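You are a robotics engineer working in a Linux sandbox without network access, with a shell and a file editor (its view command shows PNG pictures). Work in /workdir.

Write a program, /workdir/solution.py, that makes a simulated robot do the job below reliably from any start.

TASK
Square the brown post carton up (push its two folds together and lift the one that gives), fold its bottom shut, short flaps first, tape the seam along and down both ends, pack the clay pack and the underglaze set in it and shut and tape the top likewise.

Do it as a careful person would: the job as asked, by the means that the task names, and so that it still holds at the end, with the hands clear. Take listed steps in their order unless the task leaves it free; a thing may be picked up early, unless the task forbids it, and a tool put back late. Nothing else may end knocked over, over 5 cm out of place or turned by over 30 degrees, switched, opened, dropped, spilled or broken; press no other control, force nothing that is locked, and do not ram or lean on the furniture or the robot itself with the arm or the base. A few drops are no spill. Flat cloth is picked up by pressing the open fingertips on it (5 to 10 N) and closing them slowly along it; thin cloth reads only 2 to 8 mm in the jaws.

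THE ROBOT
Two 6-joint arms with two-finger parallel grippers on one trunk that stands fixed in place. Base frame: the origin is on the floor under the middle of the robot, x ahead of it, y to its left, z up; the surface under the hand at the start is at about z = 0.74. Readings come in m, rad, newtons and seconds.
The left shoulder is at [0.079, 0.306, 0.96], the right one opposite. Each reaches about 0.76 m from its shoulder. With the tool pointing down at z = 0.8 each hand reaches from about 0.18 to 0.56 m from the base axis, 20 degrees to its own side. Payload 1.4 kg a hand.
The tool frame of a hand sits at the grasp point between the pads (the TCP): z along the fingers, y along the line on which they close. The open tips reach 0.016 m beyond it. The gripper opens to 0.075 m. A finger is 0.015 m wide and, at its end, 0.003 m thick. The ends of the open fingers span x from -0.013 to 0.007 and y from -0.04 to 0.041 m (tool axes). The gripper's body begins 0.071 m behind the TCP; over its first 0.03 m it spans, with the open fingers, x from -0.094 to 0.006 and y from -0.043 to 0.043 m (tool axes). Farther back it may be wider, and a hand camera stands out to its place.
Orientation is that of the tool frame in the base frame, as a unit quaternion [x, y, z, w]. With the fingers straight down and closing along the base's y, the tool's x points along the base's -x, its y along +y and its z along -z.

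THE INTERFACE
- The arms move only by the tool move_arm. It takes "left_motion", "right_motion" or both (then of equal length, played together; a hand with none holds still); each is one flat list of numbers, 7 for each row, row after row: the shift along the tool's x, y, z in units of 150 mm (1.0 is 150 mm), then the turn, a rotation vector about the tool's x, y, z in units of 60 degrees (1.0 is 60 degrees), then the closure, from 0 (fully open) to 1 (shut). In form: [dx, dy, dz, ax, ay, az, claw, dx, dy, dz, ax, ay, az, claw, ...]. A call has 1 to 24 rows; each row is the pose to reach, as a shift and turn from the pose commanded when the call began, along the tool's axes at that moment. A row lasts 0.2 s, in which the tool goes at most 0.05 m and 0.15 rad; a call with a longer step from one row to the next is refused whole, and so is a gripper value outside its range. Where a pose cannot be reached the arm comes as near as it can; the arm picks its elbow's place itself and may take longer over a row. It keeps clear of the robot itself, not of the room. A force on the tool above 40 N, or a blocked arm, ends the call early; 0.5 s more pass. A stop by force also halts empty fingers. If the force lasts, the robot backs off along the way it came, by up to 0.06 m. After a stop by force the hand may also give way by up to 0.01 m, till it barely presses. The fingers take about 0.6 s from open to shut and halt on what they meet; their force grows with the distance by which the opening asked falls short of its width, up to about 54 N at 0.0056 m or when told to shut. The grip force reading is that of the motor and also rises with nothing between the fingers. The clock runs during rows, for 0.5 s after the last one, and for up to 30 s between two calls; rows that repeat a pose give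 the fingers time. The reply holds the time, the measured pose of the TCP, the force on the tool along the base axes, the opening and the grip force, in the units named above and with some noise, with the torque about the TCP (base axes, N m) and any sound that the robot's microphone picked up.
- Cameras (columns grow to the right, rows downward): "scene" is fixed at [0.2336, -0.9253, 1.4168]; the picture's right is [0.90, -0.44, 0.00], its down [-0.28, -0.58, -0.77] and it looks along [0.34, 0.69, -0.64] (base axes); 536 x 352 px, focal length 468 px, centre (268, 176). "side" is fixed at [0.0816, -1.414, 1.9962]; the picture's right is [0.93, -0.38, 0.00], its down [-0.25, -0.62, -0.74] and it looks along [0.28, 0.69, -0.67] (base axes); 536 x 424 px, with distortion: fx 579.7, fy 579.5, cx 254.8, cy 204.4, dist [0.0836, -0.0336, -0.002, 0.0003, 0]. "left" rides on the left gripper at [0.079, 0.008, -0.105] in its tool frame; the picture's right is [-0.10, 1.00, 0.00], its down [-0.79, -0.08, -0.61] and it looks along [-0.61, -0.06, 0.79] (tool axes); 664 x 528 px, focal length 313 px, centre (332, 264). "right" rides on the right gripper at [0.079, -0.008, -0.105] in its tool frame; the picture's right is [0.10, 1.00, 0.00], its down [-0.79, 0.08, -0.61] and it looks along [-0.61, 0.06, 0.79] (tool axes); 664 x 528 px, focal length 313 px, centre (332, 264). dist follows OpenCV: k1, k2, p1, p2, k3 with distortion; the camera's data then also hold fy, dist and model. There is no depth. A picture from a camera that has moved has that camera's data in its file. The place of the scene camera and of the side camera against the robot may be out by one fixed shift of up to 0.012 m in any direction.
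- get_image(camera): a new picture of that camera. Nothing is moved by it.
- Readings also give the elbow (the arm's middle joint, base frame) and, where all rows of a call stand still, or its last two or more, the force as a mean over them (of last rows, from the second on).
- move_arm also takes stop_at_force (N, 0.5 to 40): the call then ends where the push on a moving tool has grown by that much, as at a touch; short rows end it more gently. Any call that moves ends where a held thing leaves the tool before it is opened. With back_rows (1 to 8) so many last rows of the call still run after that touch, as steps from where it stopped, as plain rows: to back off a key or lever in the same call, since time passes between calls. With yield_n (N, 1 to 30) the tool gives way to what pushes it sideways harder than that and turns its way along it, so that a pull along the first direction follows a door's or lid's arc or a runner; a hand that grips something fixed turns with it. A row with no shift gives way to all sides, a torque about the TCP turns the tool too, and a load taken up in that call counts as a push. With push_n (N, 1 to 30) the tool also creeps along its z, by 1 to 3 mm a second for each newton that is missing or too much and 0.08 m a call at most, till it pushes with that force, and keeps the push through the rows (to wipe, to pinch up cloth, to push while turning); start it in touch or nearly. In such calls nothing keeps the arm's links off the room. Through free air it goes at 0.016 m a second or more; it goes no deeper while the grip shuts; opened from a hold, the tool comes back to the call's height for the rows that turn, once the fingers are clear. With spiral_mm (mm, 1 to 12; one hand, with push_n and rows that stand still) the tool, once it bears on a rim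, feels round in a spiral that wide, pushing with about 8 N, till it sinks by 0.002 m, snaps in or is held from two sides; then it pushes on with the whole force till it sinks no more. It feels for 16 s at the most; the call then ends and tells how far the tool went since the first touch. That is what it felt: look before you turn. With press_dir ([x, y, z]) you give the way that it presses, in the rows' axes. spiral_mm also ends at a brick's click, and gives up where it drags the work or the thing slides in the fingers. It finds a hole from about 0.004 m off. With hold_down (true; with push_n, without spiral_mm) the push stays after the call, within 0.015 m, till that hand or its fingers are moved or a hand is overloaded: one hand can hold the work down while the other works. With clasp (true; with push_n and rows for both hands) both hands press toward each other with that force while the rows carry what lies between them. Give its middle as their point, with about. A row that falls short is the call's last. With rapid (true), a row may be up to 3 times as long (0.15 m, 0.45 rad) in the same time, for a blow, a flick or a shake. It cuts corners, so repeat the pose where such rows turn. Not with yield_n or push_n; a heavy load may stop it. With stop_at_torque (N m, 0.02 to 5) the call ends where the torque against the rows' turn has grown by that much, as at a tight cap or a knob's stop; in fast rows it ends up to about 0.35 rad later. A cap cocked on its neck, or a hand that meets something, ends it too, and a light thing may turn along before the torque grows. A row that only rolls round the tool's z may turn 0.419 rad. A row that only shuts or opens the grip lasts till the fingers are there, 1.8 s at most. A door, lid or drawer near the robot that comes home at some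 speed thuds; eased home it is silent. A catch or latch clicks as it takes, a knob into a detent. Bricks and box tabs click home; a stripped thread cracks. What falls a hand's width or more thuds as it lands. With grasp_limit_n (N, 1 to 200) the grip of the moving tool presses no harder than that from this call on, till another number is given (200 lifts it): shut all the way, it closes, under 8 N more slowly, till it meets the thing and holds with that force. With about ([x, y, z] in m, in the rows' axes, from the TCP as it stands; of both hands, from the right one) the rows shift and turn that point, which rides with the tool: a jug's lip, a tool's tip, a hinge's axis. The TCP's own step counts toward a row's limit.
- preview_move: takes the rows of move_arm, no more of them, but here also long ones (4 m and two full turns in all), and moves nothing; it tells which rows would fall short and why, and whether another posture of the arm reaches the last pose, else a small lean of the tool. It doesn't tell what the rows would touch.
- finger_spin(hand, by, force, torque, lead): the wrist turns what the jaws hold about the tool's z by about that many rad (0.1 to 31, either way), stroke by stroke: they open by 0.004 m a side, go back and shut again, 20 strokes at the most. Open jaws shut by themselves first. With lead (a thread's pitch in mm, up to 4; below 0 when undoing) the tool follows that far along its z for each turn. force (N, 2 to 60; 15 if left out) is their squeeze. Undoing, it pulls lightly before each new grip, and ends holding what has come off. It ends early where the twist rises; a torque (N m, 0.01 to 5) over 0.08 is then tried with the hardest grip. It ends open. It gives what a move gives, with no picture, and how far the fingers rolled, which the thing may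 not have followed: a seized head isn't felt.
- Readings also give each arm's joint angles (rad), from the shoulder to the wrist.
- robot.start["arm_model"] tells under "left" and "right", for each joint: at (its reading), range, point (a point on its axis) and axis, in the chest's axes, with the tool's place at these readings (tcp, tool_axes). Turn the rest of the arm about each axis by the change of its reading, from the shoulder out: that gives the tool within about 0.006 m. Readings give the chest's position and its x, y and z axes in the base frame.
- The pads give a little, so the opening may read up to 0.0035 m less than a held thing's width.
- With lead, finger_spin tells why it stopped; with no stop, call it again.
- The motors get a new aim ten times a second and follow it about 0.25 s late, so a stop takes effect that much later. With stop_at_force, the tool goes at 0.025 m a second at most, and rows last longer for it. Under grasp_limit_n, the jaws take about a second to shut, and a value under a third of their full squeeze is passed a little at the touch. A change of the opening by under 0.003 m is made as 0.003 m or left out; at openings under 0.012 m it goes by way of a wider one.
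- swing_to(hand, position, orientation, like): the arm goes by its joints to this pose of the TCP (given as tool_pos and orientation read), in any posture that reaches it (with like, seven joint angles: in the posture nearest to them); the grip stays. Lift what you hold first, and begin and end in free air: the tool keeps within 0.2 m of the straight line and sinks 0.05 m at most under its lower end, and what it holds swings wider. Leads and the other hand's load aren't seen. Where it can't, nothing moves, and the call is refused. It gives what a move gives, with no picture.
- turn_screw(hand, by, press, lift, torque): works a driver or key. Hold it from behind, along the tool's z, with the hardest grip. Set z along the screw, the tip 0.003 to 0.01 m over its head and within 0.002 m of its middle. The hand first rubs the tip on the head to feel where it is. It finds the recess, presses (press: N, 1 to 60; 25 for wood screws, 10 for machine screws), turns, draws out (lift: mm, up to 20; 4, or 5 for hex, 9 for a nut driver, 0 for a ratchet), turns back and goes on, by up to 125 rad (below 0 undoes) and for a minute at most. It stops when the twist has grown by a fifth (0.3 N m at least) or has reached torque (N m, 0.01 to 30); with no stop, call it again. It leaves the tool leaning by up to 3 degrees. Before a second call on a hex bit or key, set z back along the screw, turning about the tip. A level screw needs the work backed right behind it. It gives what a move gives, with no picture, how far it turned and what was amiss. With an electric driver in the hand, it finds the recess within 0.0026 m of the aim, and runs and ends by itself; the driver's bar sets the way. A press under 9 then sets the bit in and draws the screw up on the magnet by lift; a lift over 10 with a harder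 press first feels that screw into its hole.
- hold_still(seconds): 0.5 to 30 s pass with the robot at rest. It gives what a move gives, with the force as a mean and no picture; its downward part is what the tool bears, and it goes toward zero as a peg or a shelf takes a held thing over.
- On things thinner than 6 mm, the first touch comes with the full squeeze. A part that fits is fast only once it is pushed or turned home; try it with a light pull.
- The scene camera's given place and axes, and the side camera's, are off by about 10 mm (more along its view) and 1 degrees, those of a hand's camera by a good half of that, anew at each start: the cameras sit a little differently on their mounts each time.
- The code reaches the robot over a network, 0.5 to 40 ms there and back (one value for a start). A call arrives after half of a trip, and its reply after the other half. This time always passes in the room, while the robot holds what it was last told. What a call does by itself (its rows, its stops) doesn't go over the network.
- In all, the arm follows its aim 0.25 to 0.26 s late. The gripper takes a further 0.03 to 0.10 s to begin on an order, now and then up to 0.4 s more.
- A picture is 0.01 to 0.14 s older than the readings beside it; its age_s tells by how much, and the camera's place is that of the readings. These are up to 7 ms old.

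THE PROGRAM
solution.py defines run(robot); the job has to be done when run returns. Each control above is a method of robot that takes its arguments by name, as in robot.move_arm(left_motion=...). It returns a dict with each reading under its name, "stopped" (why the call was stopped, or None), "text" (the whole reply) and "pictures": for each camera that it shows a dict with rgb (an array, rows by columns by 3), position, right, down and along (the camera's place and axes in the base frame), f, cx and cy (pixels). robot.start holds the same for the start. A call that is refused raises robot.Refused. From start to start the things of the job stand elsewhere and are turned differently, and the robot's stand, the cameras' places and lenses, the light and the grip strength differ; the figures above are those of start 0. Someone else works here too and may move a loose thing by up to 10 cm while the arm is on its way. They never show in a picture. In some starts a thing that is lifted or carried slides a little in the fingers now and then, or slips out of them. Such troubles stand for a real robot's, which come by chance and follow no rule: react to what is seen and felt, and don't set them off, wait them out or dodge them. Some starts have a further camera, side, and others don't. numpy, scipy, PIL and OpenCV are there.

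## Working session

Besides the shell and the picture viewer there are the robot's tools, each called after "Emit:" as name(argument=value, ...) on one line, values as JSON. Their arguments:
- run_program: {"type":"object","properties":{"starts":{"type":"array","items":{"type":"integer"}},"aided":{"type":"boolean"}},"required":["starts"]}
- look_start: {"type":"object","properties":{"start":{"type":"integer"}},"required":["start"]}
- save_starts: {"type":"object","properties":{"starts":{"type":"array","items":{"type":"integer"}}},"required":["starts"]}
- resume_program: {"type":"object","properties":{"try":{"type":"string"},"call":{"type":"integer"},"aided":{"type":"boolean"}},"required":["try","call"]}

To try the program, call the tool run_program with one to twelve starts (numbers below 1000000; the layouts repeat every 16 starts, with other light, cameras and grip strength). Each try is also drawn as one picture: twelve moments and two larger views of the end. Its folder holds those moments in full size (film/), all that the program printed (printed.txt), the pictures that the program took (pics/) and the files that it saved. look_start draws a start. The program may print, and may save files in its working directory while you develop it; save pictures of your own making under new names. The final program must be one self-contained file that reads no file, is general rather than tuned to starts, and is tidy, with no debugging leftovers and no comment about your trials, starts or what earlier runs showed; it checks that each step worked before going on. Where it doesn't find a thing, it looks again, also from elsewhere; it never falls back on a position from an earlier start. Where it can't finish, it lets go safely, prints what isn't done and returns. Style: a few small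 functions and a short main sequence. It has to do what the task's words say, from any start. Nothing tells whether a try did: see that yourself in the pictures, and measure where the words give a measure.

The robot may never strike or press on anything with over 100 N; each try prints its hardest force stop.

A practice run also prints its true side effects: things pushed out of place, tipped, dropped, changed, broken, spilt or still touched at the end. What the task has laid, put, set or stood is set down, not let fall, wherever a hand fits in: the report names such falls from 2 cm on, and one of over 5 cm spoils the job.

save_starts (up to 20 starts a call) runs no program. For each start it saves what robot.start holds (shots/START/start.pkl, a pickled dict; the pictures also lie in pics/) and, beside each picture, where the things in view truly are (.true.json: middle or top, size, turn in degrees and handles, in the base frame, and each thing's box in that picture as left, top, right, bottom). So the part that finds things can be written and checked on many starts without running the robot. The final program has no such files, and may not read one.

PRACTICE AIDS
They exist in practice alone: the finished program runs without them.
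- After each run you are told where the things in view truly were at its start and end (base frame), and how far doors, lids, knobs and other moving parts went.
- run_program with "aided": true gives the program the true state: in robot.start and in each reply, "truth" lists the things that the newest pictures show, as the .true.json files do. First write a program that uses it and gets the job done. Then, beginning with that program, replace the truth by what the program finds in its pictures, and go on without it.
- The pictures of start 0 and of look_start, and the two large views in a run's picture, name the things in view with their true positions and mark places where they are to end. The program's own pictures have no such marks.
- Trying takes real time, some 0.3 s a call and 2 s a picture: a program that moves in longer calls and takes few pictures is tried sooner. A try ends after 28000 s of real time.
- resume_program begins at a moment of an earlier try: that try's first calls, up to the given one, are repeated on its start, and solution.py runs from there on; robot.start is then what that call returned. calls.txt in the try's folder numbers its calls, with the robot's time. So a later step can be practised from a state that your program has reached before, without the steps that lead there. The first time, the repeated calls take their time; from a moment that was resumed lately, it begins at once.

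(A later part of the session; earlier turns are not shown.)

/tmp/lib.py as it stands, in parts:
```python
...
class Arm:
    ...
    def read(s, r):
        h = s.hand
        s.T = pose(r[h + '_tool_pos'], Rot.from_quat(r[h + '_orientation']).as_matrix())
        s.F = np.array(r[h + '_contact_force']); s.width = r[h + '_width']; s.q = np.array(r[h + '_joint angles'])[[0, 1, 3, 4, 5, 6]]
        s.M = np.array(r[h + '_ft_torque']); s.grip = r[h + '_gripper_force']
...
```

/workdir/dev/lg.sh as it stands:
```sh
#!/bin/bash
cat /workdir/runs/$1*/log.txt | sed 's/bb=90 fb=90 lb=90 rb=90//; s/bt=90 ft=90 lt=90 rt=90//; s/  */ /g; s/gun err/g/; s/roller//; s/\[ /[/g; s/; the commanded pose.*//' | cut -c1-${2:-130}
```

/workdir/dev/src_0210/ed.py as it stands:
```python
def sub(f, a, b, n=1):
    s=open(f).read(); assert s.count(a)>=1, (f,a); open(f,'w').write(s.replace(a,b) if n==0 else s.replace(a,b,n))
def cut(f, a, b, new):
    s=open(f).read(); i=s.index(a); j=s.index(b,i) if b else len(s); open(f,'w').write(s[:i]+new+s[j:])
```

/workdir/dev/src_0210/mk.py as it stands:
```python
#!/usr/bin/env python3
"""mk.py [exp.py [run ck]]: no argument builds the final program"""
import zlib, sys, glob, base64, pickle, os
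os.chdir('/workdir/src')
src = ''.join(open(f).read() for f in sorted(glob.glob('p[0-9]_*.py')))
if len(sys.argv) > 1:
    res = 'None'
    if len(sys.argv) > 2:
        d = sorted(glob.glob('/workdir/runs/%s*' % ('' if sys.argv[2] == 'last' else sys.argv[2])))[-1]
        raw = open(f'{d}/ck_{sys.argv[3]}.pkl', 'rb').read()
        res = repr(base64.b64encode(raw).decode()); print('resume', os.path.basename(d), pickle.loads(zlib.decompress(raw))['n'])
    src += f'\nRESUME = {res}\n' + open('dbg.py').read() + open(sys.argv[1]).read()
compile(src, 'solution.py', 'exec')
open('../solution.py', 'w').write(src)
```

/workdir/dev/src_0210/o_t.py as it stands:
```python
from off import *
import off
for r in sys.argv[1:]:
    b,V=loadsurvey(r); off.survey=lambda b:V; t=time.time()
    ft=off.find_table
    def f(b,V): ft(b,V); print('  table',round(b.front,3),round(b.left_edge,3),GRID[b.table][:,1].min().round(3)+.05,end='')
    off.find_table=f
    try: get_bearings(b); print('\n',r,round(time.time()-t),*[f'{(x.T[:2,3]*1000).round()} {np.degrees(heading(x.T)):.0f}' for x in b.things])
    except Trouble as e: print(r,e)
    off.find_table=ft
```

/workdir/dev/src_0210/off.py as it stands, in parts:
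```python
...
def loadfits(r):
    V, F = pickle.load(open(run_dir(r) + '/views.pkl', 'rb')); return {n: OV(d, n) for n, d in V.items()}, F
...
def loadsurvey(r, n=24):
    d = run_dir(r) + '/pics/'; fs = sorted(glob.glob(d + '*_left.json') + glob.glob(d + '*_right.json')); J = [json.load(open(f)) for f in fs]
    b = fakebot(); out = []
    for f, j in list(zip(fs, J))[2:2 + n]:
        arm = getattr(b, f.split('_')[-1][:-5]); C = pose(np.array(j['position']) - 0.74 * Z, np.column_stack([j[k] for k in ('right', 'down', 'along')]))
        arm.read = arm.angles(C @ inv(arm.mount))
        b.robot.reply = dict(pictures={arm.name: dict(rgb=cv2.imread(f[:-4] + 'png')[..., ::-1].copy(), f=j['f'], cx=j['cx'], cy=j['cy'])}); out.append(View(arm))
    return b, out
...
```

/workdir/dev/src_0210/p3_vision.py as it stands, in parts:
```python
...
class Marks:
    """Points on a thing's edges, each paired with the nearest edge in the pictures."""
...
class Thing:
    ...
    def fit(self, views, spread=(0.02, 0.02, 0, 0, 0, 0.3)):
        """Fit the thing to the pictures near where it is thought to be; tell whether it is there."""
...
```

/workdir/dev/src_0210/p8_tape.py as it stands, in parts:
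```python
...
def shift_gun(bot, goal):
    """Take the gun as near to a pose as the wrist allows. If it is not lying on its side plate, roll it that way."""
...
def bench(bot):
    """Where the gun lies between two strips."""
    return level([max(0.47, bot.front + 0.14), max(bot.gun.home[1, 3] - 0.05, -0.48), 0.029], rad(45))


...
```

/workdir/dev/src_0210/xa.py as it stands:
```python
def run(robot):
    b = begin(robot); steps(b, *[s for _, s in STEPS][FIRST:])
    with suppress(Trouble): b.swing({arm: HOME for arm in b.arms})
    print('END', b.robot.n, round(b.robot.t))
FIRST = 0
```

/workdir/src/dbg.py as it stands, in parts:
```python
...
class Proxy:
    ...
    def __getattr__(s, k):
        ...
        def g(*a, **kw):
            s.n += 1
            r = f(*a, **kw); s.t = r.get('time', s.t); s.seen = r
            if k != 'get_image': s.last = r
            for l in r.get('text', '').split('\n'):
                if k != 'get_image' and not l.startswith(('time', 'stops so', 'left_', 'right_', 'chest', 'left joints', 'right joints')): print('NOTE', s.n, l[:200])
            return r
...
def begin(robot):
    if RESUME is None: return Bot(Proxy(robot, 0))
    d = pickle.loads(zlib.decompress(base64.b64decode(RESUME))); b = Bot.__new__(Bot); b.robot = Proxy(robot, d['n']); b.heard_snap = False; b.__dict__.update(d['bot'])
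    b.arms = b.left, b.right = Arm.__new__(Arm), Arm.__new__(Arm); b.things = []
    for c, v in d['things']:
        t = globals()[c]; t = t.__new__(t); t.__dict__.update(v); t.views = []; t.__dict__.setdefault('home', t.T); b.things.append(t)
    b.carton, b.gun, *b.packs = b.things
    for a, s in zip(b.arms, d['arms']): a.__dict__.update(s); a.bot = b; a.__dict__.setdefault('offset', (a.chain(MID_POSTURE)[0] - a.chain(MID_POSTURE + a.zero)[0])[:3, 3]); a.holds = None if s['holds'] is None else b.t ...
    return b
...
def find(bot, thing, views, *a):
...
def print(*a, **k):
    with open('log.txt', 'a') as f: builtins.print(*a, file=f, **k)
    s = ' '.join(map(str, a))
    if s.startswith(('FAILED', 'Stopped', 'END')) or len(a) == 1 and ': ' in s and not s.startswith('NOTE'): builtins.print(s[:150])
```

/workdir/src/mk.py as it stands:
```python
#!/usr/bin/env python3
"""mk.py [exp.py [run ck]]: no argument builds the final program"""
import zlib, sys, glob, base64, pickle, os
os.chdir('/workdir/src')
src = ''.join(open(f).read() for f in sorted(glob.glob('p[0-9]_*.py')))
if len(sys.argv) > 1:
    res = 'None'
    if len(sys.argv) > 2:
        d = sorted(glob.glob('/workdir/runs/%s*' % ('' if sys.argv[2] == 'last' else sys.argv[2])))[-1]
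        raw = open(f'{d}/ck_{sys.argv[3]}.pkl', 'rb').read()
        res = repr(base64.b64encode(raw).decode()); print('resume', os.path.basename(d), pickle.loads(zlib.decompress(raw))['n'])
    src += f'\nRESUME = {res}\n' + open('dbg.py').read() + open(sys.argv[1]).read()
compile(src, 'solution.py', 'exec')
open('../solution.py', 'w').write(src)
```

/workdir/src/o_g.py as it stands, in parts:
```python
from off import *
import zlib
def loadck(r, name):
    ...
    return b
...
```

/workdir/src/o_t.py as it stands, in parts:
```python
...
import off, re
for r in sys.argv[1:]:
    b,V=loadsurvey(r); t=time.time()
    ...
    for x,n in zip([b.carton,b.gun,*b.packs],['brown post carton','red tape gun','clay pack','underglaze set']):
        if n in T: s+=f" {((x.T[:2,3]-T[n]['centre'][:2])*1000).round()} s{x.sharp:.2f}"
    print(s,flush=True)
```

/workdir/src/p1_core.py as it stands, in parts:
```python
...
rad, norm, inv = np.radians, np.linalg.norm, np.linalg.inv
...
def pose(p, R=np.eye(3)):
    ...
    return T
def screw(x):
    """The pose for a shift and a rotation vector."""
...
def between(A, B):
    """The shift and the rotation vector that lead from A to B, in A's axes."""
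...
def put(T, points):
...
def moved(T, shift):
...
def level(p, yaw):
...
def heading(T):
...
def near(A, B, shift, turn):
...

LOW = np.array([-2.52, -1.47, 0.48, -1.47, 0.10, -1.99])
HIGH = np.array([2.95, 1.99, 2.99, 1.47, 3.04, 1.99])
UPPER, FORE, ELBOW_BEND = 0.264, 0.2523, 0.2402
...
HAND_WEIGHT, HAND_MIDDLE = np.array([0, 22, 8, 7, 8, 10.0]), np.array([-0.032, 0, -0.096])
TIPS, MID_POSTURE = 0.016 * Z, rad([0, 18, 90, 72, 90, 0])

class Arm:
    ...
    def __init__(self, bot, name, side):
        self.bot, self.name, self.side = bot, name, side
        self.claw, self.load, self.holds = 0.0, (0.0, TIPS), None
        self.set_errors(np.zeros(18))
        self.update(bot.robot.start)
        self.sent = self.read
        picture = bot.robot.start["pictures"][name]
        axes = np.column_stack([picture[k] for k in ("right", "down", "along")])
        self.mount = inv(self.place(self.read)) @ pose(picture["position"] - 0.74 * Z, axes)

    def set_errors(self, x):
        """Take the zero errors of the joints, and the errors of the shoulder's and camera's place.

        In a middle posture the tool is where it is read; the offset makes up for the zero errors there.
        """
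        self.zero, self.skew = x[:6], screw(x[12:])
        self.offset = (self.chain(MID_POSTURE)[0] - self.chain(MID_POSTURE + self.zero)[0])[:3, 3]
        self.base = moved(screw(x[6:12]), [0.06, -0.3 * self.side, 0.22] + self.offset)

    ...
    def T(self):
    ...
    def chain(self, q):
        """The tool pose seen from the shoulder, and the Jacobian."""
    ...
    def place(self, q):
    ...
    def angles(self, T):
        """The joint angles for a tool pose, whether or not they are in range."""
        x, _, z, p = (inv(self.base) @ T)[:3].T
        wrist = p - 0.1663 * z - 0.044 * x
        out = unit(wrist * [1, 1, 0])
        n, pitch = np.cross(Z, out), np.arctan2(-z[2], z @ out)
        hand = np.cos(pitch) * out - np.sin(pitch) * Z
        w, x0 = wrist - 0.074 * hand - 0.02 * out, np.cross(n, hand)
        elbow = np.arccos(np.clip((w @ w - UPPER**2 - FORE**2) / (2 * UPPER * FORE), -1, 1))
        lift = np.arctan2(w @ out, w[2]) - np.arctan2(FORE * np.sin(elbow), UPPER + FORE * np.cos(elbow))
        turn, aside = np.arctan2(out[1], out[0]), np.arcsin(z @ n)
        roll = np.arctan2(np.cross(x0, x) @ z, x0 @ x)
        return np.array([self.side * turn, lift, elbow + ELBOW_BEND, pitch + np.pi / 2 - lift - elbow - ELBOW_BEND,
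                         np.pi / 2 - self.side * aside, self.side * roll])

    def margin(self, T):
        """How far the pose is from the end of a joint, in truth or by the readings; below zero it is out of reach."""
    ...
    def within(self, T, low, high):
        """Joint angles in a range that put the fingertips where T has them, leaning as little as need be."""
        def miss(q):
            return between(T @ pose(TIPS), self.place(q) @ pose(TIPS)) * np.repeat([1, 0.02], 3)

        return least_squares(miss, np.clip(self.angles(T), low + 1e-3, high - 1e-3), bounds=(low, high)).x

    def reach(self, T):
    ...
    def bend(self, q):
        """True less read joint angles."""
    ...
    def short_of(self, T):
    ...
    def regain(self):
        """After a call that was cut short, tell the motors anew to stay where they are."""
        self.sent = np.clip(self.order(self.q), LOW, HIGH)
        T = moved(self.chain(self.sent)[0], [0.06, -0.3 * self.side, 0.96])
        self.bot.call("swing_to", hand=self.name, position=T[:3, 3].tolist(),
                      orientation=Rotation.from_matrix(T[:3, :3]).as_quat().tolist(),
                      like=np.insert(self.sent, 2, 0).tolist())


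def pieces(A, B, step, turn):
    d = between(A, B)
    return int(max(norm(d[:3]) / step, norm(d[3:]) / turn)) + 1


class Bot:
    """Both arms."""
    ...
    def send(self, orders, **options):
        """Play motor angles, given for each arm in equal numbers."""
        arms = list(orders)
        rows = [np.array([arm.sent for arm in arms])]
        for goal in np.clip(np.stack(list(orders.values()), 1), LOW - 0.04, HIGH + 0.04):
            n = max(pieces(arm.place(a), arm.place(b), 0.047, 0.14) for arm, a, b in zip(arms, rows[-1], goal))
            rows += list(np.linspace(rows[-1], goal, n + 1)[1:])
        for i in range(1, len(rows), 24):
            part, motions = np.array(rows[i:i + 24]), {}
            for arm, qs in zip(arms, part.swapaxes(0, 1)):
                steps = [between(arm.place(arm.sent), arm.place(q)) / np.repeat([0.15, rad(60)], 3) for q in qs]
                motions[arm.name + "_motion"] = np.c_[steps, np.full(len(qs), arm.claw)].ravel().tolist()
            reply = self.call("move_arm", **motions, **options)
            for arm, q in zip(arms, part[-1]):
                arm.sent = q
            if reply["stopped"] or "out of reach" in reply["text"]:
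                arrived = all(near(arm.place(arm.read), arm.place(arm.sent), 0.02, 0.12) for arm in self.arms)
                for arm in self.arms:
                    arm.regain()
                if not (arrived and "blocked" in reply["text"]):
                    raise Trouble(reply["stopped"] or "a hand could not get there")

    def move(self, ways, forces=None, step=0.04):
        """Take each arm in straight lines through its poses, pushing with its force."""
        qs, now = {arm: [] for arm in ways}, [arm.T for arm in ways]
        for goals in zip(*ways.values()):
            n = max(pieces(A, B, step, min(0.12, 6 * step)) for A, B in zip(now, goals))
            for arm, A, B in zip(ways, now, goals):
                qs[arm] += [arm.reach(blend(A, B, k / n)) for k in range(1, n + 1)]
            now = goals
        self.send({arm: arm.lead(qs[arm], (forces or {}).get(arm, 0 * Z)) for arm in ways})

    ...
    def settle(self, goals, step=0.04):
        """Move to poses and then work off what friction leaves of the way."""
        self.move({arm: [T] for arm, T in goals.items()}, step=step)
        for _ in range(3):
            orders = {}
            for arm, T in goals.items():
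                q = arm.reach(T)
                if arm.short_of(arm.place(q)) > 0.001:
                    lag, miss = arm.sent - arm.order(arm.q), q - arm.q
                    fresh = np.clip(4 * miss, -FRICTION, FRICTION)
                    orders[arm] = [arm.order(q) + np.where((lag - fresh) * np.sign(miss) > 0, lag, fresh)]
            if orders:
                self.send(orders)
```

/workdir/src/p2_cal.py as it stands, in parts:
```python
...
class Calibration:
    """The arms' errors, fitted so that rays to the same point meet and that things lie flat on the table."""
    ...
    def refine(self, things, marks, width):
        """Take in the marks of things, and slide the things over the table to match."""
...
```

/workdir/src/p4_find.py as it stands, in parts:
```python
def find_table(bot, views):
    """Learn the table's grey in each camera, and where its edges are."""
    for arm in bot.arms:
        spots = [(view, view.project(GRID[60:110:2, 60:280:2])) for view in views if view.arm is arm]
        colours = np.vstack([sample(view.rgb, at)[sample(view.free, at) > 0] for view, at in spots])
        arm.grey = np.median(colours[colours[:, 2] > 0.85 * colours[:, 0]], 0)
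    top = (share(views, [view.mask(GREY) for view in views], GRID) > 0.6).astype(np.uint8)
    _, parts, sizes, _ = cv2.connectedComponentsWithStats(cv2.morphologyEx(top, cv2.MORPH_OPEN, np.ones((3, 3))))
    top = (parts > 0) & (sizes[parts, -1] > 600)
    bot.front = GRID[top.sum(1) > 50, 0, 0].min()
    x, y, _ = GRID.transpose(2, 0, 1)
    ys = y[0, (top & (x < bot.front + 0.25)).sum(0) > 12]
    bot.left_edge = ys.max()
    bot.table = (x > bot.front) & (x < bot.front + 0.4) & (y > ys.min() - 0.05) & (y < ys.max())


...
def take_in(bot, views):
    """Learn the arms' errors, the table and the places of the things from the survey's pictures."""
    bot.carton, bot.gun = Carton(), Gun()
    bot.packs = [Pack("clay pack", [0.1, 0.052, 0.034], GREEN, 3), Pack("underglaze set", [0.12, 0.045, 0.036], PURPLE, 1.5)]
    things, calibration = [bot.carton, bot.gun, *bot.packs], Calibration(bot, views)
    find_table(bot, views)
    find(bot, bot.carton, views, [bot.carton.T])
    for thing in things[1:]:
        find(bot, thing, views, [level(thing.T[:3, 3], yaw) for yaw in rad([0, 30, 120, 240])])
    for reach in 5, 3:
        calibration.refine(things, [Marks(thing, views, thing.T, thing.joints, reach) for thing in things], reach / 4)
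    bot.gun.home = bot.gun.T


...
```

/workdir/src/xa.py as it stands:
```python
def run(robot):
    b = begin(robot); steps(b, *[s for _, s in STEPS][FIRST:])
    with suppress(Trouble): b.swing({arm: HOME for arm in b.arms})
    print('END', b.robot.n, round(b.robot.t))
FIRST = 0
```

```bash
cd /workdir; cat > dev/pb.sh <<'E'
#!/bin/bash
for r in "$@"; do echo "== $r"; /workdir/dev/lg.sh $r 150 | grep -v "heard: \(rip\|snap\)" | grep -E "^(NOTE|SHORT|FAILED|END|looking|moving|packing|laying|taping|standing|folding|sliding|turning|squar)"; done
E
chmod +x dev/pb.sh; dev/lg.sh 083_start15 170 | grep -A8 -B6 "^NOTE 483"; sed -n 476,486p runs/083_start15/calls.txt; cd src; python3 o_g.py 083_start15 turn_over | head -1
cat > e1.py <<'E'
from ed import *
sub('p1_core.py', 'LOW = np.array([-2.52, -1.47, 0.48,', 'LOW = np.array([-2.52, -1.47, 0.64,')
sub('p1_core.py', '''        elbow = np.arccos(np.clip((w @ w - UPPER**2 - FORE**2) / (2 * UPPER * FORE), -1, 1))
''', '''        stretch = (w @ w - UPPER**2 - FORE**2) / (2 * UPPER * FORE)
        elbow = np.arccos(np.clip(stretch, -1, 1)) - max(stretch - 1, 0)
''')
sub('p1_core.py', '''        for goal in np.clip(np.stack(list(orders.values()), 1), LOW - 0.04, HIGH + 0.04):
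            n = max(pieces(arm.place(a), arm.place(b), 0.047, 0.14) for arm, a, b in zip(arms, rows[-1], goal))
            rows += list(np.linspace(rows[-1], goal, n + 1)[1:])
''', '''        goals = list(np.clip(np.stack(list(orders.values()), 1), LOW - 0.04, HIGH + 0.04))
        while goals:
            short = all(near(arm.place(a), arm.place(b), 0.049, 0.145) for arm, a, b in zip(arms, rows[-1], goals[0]))
            if short:
                rows.append(goals.pop(0))
            else:
                goals.insert(0, (rows[-1] + goals[0]) / 2)
''')
sub('p1_core.py', '''def pieces(A, B, step, turn):
    d = between(A, B)
    return int(max(norm(d[:3]) / step, norm(d[3:]) / turn)) + 1


''', '')
sub('p1_core.py', '''            n = max(pieces(A, B, step, min(0.12, 6 * step)) for A, B in zip(now, goals))
''', '''            shift, turn = norm([between(A, B).reshape(2, 3) for A, B in zip(now, goals)], axis=2).max(0)
            n = int(max(shift / step, turn / min(0.12, 6 * step))) + 1
''')
E
grep -n "pieces" p*.py dbg.py smoke.py
```

```text
in L [426 8 94] F[0 0 -2] R [279 -232 310] F[0 0 1] lw=91 | [0.364, 0.025, 0.792] y91 t90 
fit 469 carton 1 f0.97 s0.67 [443 20 54] y90 err [2 -6 2] y 91.0 [92 90 90 90 90 0 0 0 0]
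 true fb=90 lb=90 rb=90 lw=91 | [0.364, 0.025, 0.792] y91 t90 
inside 0.18365384615384617
fit 473 underg 1 f0.87 s0.78 [495 297 18] y-88 err [8 -7 0] y -89.0 
fit 477 underg 1 f0.98 s0.88 [494 298 18] y-90 err [7 -6 0] y -89.0 
NOTE 483 stopped in row 1 (left hand): the force on the tool passed its limit at 42 N (the readings are from after the stop)
packing the underglaze set: stopped in row 1 (left hand): the force on the tool passed its limit at 42 N (the readings are from after the stop)
fit 492 carton 1 f0.96 s0.69 [442 21 54] y90 err [2 -5 2] y 91.0 [92 90 90 90 90 0 0 0 0]
 true fb=90 lb=90 rb=90 lw=91 | [0.364, 0.025, 0.792] y91 t90 
inside 0.0
inside 0.0
found 3 underglaze set [438. 272. 18.] y 90.0 up [0. 0. 1.] true [0.432, 0.281, 0.758] -89.0 0
fit 507 underg 1 f0.98 s0.88 [437 277 18] y90 err [5 -4 0] y -89.0 
fit 530 carton 1 f0.97 s0.64 [442 20 54] y90 err [2 -5 2] y 91.0 [92 90 90 90 90 0 0 0 0]
476 783.6 s move_arm
477 783.6 s get_image
478 785.1 s move_arm
479 785.8 s move_arm
480 787.2 s move_arm
481 787.9 s move_arm
482 788.7 s move_arm
483 789.6 s move_arm
484 790.4 s swing_to
485 791.1 s swing_to
486 792.9 s move_arm
front 0.3460000000000002 left 0.3640000000000011 right -0.7379999999999999 [0.2 0.1 0.2 0.5 3.6 0.3] [ 0.0619 -0.3016  0.22  ]
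p1_core.py:232:def pieces(A, B, step, turn):
p1_core.py:262:            n = max(pieces(arm.place(a), arm.place(b), 0.047, 0.14) for arm, a, b in zip(arms, rows[-1], goal))
p1_core.py:283:            n = max(pieces(A, B, step, min(0.12, 6 * step)) for A, B in zip(now, goals))
```

```bash
cd /workdir/src; cat >> e1.py <<'E'
sub('p1_core.py', "if arm.short_of(arm.place(q)) > 0.001:", "if 0.001 < arm.short_of(arm.place(q)) < 0.015:")
sub('p1_core.py', '"""Move to poses and then work off what friction leaves of the way."""', '"""Move to poses and then work off what friction leaves of the way, unless something blocks it."""')
E
python3 e1.py; export OMP_NUM_THREADS=1; (python3 o_t.py 083_start9 076_start8 072_start14 072_start2 076_start7 > /tmp/a.txt 2>&1 &  python3 o_t.py 083_start3 083_start15 083_start12 072_start11 072_start0 > /tmp/b.txt 2>&1; wait); cat /tmp/a.txt /tmp/b.txt
```

```text
083_start9 98s table 0.350 0.312 -0.766 z4 [-2.  -1.1] [-1. -0.] s0.36 [-1.  2.] s0.54 [-1.  2.] s0.49
076_start8 105s table 0.294 0.308 -0.662 z4 [-1.4  1.1] [ 6. -6.] s0.57 [ 2. -6.] s0.51
072_start14 96s table 0.350 0.308 -0.766 z4 [ 1.2 -3.3] [-2. -2.] s0.40 [-3.  2.] s0.57 [0. 0.] s0.60
072_start2 100s table 0.246 0.264 -0.838 z4 [ 0.6 -3. ] [-4. -3.] s0.31 [-2. -3.] s0.40 [-2. -1.] s0.46 [-3.  2.] s0.54
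076_start7 the tape gun was not found
083_start3 97s table 0.354 0.308 -0.750 z4 [ 1.7 10.1] [-1. -2.] s0.36 [ 1. -1.] s0.14 [-1. -1.] s0.51 [-2.  3.] s0.57
083_start15 108s table 0.342 0.356 -0.726 z4 [-2.4  0.6] [-4. -1.] s0.38 [-5. -1.] s0.13 [-2.  1.] s0.51 [-1.  0.] s0.46
083_start12 88s table 0.298 0.416 -0.678 z4 [0.7 0.6] [ 4. -1.] s0.42 [ 0. -0.] s0.10 [ 8. -3.] s0.65 [-0.  2.] s0.54
072_start11 the tape gun was not found
072_start0 97s table 0.354 0.260 -0.802 z4 [-2.8  0.7] [ 1. -1.] s0.34 [ 2. -0.] s0.32 [1. 1.] s0.59 [ 2. -2.] s0.34
```

```bash
cd /workdir/src; cat > e1.py <<'E'
from ed import *
sub('p1_core.py', '''        In a middle posture the tool is where it is read; the offset makes up for the zero errors there.
''', '''        In a middle posture the tool is where it is read: the offset makes up for the joints' errors there.
''')
sub('p1_core.py', 'self.chain(MID_POSTURE + self.zero)[0])', 'self.chain(MID_POSTURE + self.bend(MID_POSTURE))[0])')
sub('p1_core.py', 'moved(screw(x[6:12]), [0.06, -0.3 * self.side, 0.22] + self.offset)', 'moved(screw(x[6:12]), self.shoulder + self.offset)')
sub('p1_core.py', '''        self.claw, self.load, self.holds = 0.0, (0.0, TIPS), None
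''', '''        self.shoulder = np.array([0.06, -0.3 * side, 0.96])
        self.claw, self.load, self.holds = 0.0, (0.0, TIPS), None
''')
sub('p1_core.py', 'self.shoulder + self.offset)', 'self.shoulder - TABLE + self.offset)')
sub('p1_core.py', '''inv(self.place(self.read)) @ pose(picture["position"] - 0.74 * Z, axes)''', '''inv(moved(self.chain(self.read)[0], self.shoulder)) @ pose(picture["position"], axes)''')
sub('p1_core.py', 'moved(self.chain(self.sent)[0], [0.06, -0.3 * self.side, 0.96])', 'moved(self.chain(self.sent)[0], self.shoulder)')
sub('p1_core.py', 'TIPS, MID_POSTURE = 0.016 * Z, rad', 'TABLE, TIPS, MID_POSTURE = 0.738 * Z, 0.016 * Z, rad')
cut('p4_find.py', '    things, calibration = ', '    bot.gun.home = ', '''    calibration, found = Calibration(bot, views), []
    find_table(bot, views)
    for things, yaws in ([bot.carton], [-90]), ([bot.gun, *bot.packs], [0, 30, 120, 240]):
        for thing in things:
            find(bot, thing, views, [level(thing.T[:3, 3], yaw) for yaw in rad(yaws)])
        found += things
        for reach in 5, 3:
            calibration.refine(found, [Marks(thing, views, thing.T, thing.joints, reach) for thing in found], reach / 4)
''')
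sub('off.py', "arm.read = arm.angles(C @ inv(arm.mount))", "arm.read = arm.angles(moved(C @ inv(arm.mount), arm.offset + 0.74 * Z - TABLE))")
sub('dbg.py', "a.__dict__.setdefault('offset'", "a.shoulder = np.array([0.06, -0.3 * a.side, 0.96]); a.__dict__.setdefault('offset'")
E
python3 e1.py; python3 - <<'E'
s=open('o_t.py').read()
s=s.replace("for r in sys.argv[1:]:","""_m=off.match
def m(thing,views,guesses,*a,**k):
    S=[];f=type(thing).fit
    def g(*a): r=f(thing,*a); S.append((thing.sharp,thing.filled)); return r
    thing.fit=g; r=_m(thing,views,guesses,*a,**k); del thing.fit; thing.sharp,thing.filled=max(S); return r
off.match=m
for r in sys.argv[1:]:""").replace("s{x.sharp:.2f}","s{x.sharp:.2f} f{x.filled:.2f}").replace("    print(s,flush=True)","    print(s,*[((a.base[:3,3]-a.shoulder+TABLE-a.offset)*1000).round() for a in b.arms],flush=True)")
open('o_t.py','w').write(s)
E
export OMP_NUM_THREADS=1; (python3 o_t.py 076_start7 072_start2 076_start8 076_start4 > /tmp/a.txt 2>&1 &  python3 o_t.py 072_start11 083_start3 083_start12 072_start0 > /tmp/b.txt 2>&1; wait); cat /tmp/a.txt /tmp/b.txt
```

```text
076_start7 108s table 0.298 0.368 -0.706 z4 [3.6 1.6] [1. 1.] s0.41 f0.96 [1. 0.] s0.71 f0.84 [1. 2.] s0.84 f0.66 [ 1. -1.] s0.86 f0.94 [ 1.  0. -3.] [-1. -0. -2.]
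072_start2 112s table 0.246 0.268 -0.846 z4 [ 0.6 -2.9] [-3. -1.] s0.48 f0.93 [-0. -2.] s0.78 f0.79 [-3.  1.] s0.89 f0.91 [-2.  2.] s0.87 f0.93 [ 0.  1. -0.] [-0. -1. -2.]
076_start8 65s table 0.294 0.316 -0.666 z4 [-1.5  1.2] [-0. -0.] s0.70 f0.92 [-1. -0.] s0.79 f0.94 [ 2.  1. -0.] [-2. -2. -4.]
076_start4 88s table 0.298 0.420 -0.686 z4 [-1.6  0.5] [-0. -0.] s0.45 f0.95 [3. 0.] s0.65 f0.82 [-3.  2.] s0.82 f0.93 [-2.  2.] s0.90 f0.81 [-1.  1. -0.] [ 1. -1. -2.]
072_start11 109s table 0.302 0.268 -0.806 z4 [-3.9 -0.7] [ 0. -1.] s0.48 f0.95 [5. 1.] s0.77 f0.81 [-2.  0.] s0.86 f0.97 [-1.  2.] s0.86 f0.94 [-2.  2.  1.] [ 2. -2.  1.]
083_start3 107s table 0.354 0.316 -0.762 z4 [ 1.7 10. ] [-1. -1.] s0.44 f0.97 [2. 0.] s0.71 f0.85 [-1.  1.] s0.87 f0.82 [0. 2.] s0.81 f0.95 [0. 2. 1.] [-0. -2.  1.]
083_start12 67s table 0.298 0.420 -0.682 z4 [0.7 0.6] [-1.  1.] s0.45 f0.96 [-0.  1.] s0.76 f0.86 [0. 2.] s0.88 f0.91 [1. 3.] s0.88 f0.96 [ 1.  2. -0.] [-1. -2. -3.]
072_start0 96s table 0.354 0.268 -0.818 z4 [-2.8  0.7] [2. 0.] s0.45 f0.96 [4. 1.] s0.61 f0.81 [1. 1.] s0.74 f0.87 [3. 0.] s0.65 f0.94 [-0.  1.  0.] [ 0. -1. -1.]
```

```bash
cd /workdir/src; python3 - <<'E'
from ed import *
sub('p4_find.py', "(y > ys.min() - 0.05) & (y < ys.max())", "(y > min(ys.min(), ys.max() - 1.1)) & (y < ys.max())")
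E
cat > o_g2.py <<'E'
from o_g import *
import off
b = loadck('083_start13', 'shut_flaps2'); V, F = loadfits('083_start13'); f = [f for f in F if f[1][-1] == 818][0]; b.gun.T = f[2][0]; print(b.gun.T.round(2))
def pk(arm, gun, G):
    T = gun.T @ G; gun.hand = G; print('grasp', T[:3, 3], 'z', T[:3, 2], 'x', T[:3, 0], 'q', np.degrees(arm.angles(T)).round(), arm.margin(T))
def cr(arm, P, h, *a):
    T = P @ b.gun.hand; print('place', P[:3, 3], np.degrees(heading(P)), P[2, :3], 'z', T[:3, 2], 'x', T[:3, 0])
    for z in np.linspace(0, h - put(T, TIPS)[2], 6): print(np.degrees(arm.angles(moved(T, z * Z))).round(), np.degrees(arm.reach(moved(T, z * Z))).round())
off.pick, off.carry = pk, cr
off.shift_gun(b, off.bench(b))
E
python3 o_g2.py; dev=1; ../dev/lg.sh 083_start13 150 | sed -n '/^laying the tape gun/,/^\[0 0 0\]/p' | grep -v "^ true" | head -20; sed -n 826,842p ../runs/083_start13/calls.txt | tr '\n' ';'
```

```text
[[-0.25  0.97  0.    0.61]
 [ 0.97  0.25  0.   -0.4 ]
 [ 0.    0.   -1.    0.03]
 [ 0.    0.    0.    1.  ]]
grasp [ 0.6171 -0.4895  0.026 ] z [ 0.  0. -1.] x [ 0.2518 -0.9678  0.    ] q [ -15.   92.   -0.   88.   90. -119.] -0.6537714311800448
place [ 0.5    -0.44    0.0859] -40.00000000000002 [-0.7431 -0.6691  0.    ] z [ 0.6428  0.766  -0.    ] x [-0.5126  0.4301  0.7431]
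[-39.  52. 115. -51.   1. 113.] [-39.  48. 118. -47.   6. 109.]
[-39.  47. 116. -48.   1. 113.] [-39.  44. 120. -48.   6. 112.]
[-39.  43. 116. -45.   1. 114.] [-39.  40. 120. -45.   6. 113.]
[-39.  39. 116. -41.   1. 114.] [-39.  36. 120. -40.   6. 113.]
[-39.  35. 116. -37.   2. 115.] [-39.  32. 119. -36.   6. 113.]
[-39.  31. 115. -33.   2. 115.] [-39.  28. 118. -31.   6. 113.]
laying the tape gun in its place: row 4 steps farther than a row can; nothing moved
fit 845 tape g 0 f0.00 s0.19 [500 -440 86] y-40 err [-21 78 40] y -40.0 
fit 847 tape g 0 f0.00 s0.15 [500 -440 86] y-40 err [-21 78 40] y -40.0 
fit 849 tape g 0 f0.00 s0.16 [500 -440 86] y-40 err [-21 78 40] y -40.0 
found 3 tape gun [525. -520. 46.] y -41.0 up [0.12 0.99 0. ] true [0.521, -0.518, 0.786] -40.0 90
fit 853 tape g 1 f0.96 s0.75 [526 -522 45] y-40 err [5 -4 -1] y -40.0 
found 3 tape gun [489. -443. 29.] y 84.0 up [0. 0. 1.] true [0.491, -0.445, 0.769] 82.0 0
fit 881 tape g 1 f0.94 s0.73 [493 -437 29] y83 err [2 8 0] y 82.0 
fit 906 tape g 1 f0.85 s0.59 [463 -484 29] y46 err [1 3 0] y 45.0 
held L [456 51 105] F[1 0 15] R [279 -500 310] F[1 -1 1] lw=90 | [0.528, -0.028, 0.792] y-97 t90 
fit 921 tape g 1 f0.96 s0.68 [464 -485 29] y46 err [2 2 0] y 45.0 
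[0 0 0] [0.128 -0.048]  [131 -5 -54] F [-2. -0. -6.] L [455 51 105] [-1 0 12] g None 
826 1341.9 s move_arm;827 1343.7 s move_arm;828 1345.8 s move_arm;829 1351.5 s move_arm;830 1352.8 s move_arm;831 1353.8 s move_arm;832 1354.8 s move_arm;833 1355.6 s move_arm;834 1356.4 s move_arm;835 1357.1 s move_arm;836 1359.1 s move_arm;837 1360.0 s move_arm;838 1362.0 s move_arm;839 1363.9 s move_arm;840 1366.2 s move_arm;841 1368.0 s move_arm;842 1369.1 s move_arm;
```

```bash
cd /workdir/src; python3 - <<'E'
from ed import *
sub('p1_core.py', '''        return least_squares(miss, np.clip(self.angles(T), low + 1e-3, high - 1e-3), bounds=(low, high)).x
''', '''        fits = [least_squares(miss, np.clip(q, low + 1e-3, high - 1e-3), bounds=(low, high)) for q in (self.angles(T), self.q)]
        return min(fits, key=lambda fit: fit.cost).x
''')
sub('dbg.py', "if k != 'get_image' and not l.startswith(", "if k != 'get_image' and 'heard: rip' not in l and not l.startswith(")
E
cat smoke.py | head -60; time LAY=3 python3 smoke.py 2>&1 | tail -15
```

```text
"""run ../solution.py against a kinematic stand-in; LAY=n picks the layout"""
import pickle, sys, os, zlib, numpy as np, tempfile
G = {}; exec(open('/workdir/solution.py').read(), G); os.chdir(tempfile.mkdtemp()); globals().update({k: G[k] for k in 'level rad X Y Z'.split()})
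class Fake:
    class Refused(Exception): pass
    def __init__(s):
        s.start = pickle.load(open('/workdir/shots/4/start.pkl', 'rb')); s.b = G['Bot'](s); s.r = {k: v for k, v in s.start.items() if k != 'pictures'}; s.r.update(stopped=None, text='time', time=0)
        if G.get('RESUME'):
            for a, d in zip(s.b.arms, pickle.loads(zlib.decompress(G['base64'].b64decode(G['RESUME'])))['arms']): a.sent = a.read = d['sent']; s.r[a.name + '_joint angles'] = np.insert(a.sent, 2, 0)
    def move_arm(s, **k):
        for a in s.b.arms:
            if a.name + '_motion' in k:
                rows = np.array(k[a.name + '_motion']).reshape(-1, 7); assert len(rows) <= 24; T0 = P = a.place(a.sent)
                for r in rows:
                    T = T0 @ G['screw'](r[:6] * np.repeat([0.15, np.pi / 3], 3)); d = G['between'](P, T); P = T
                    assert np.linalg.norm(d[:3]) <= 0.05 and np.linalg.norm(d[3:]) <= 0.15, d
                    a.sent = a.angles(T); a.read = np.clip(a.read, a.sent - G['FRICTION'], a.sent + G['FRICTION'])
                s.r[a.name + '_joint angles'] = np.insert(a.read, 2, 0); s.r[a.name + '_width'] = max(0.075 * (1 - r[6]), {25: 0.048, 200: 0.023}.get(k.get('grasp_limit_n'), s.r[a.name + '_width'] if s.r[a.name + '_width'] < 0.05 else 0))
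        s.r['time'] += 0.5 + 0.2 * len(rows); return dict(s.r)
    def hold_still(s, seconds): s.r['time'] += seconds; return dict(s.r)
    def swing_to(s, **k): return dict(s.r)
    def get_image(s, camera): return dict(pictures={camera: s.start['pictures'][camera]}, truth=[], text='')
def _fit(s, *a, **k):
    s.filled = s.sharp = 1
    if len(s.joints) and s.joints[0] > 1: s.joints[0] = np.pi / 2
    return True
G['Thing'].fit = _fit
_grip = G['Arm'].grip
def grip(s, claw, limit=200):
    _grip(s, claw, limit)
    if claw == 1 and limit == 200 and s.T[2, 3] > 0.1: s.width = 0.002
G['Arm'].grip = grip; G['Arm'].short_of = lambda s, T: 0
_hs = G.get('hold_seam')
def hold_seam(b):
    try: _hs(b)
    except G['Trouble']: b.carton.joints[b.carton.upper] = np.pi / 2
G['hold_seam'] = hold_seam
_ls = G['lay_strip']; DONE = set()
def key(c, end): return (c.T[2, 1] > 0, end * G['heading'](c.T) > 0)
def lay_strip(b): _ls(b); DONE.add(key(b.carton, 1))
_tp = G['taped']; _in = G['inside']
G['lay_strip'] = lay_strip; G['taped'] = lambda c: (_tp(c), key(c, 1) in DONE)[1]
G['inside'] = lambda b, p: (_in(b, p), np.linalg.norm(p.T[:2, 3] - b.carton.T[:2, 3]) < 0.1)[1]
G['rep'] = G['see'] = lambda *a, **k: None
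def bearings(b):
    L = pickle.load(open('/workdir/src/lay.pk', 'rb'))[int(os.environ.get('LAY', 0))]
    b.things = b.carton, b.gun, *b.packs = G['Carton'](), G['Gun'](), G['Pack']('clay pack', [.1, .052, .034], G['GREEN'], 3), G['Pack']('underglaze set', [.12, .045, .036], G['PURPLE'], 1.5)
    for t, k in zip(b.things, ('brown post carton', 'red tape gun', 'clay pack', 'underglaze set')): L[k] = L[k] or [0.5, -0.55 if 'gun' in k else -0.2, 10 if 'gun' in k else -90]; t.T = level([*L[k][:2], t.T[2, 3]], rad(L[k][2]))
    b.gun.home = b.gun.T
    b.front, b.left_edge = float(os.environ.get('FRONT', 0.36)), float(os.environ.get('EDGE', b.gun.T[1, 3] + 0.88))
    for a in b.arms: a.grey = np.array([140, 150, 145.])
    b.swing({a: G['HOME'] for a in b.arms})
G['get_bearings'] = bearings; G['STEPS'][0] = ('x', bearings)
_steer = G['steer']
def steer(bot, start, end, *a):
    _steer(bot, start, end, *a)
    if list(a[0].values())[0][2] > 0.08: return
    t = min(bot.things, key=lambda t: np.linalg.norm(t.T[:2, 3] - start[:2, 3])); t.T = end @ np.linalg.inv(start) @ t.T
G['steer'] = steer
f = Fake(); G['run'](f); os.system('grep -h LEAN log.txt | cut -c1-130 | sort -t"(" -k3 -n -r | awk \'!s[int($3/10)]++\' | head -20'); print('smoke ok', round(f.r['time']))
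smoke ok 27
real	0m1.702s
user	0m1.599s
sys	0m0.158s
```

```bash
cd /workdir/src; python3 mk.py xa.py; for l in 3 5 2 8; do LAY=$l python3 smoke.py 2>&1 | tail -22 | cut -c1-130 | sed "s/^/$l /" & [ $l = 5 ] && wait; done; wait
```

```text
3 END 542 970
3 smoke ok 970
5 END 542 970
5 smoke ok 970
8 END 541 964
8 smoke ok 964
2 LEAN ('right', 292) (12.5, 0.4, [0.33, -0.15, 0.17], [38.0, -1.0, 182.0, -77.0, 92.0, -79.0])
2 LEAN ('left', 344) (9.0, 0.2, [0.49, -0.07, 0.05], [43.0, 89.0, 0.0, 82.0, 87.0, -47.0])
2 END 541 989
2 smoke ok 989
```

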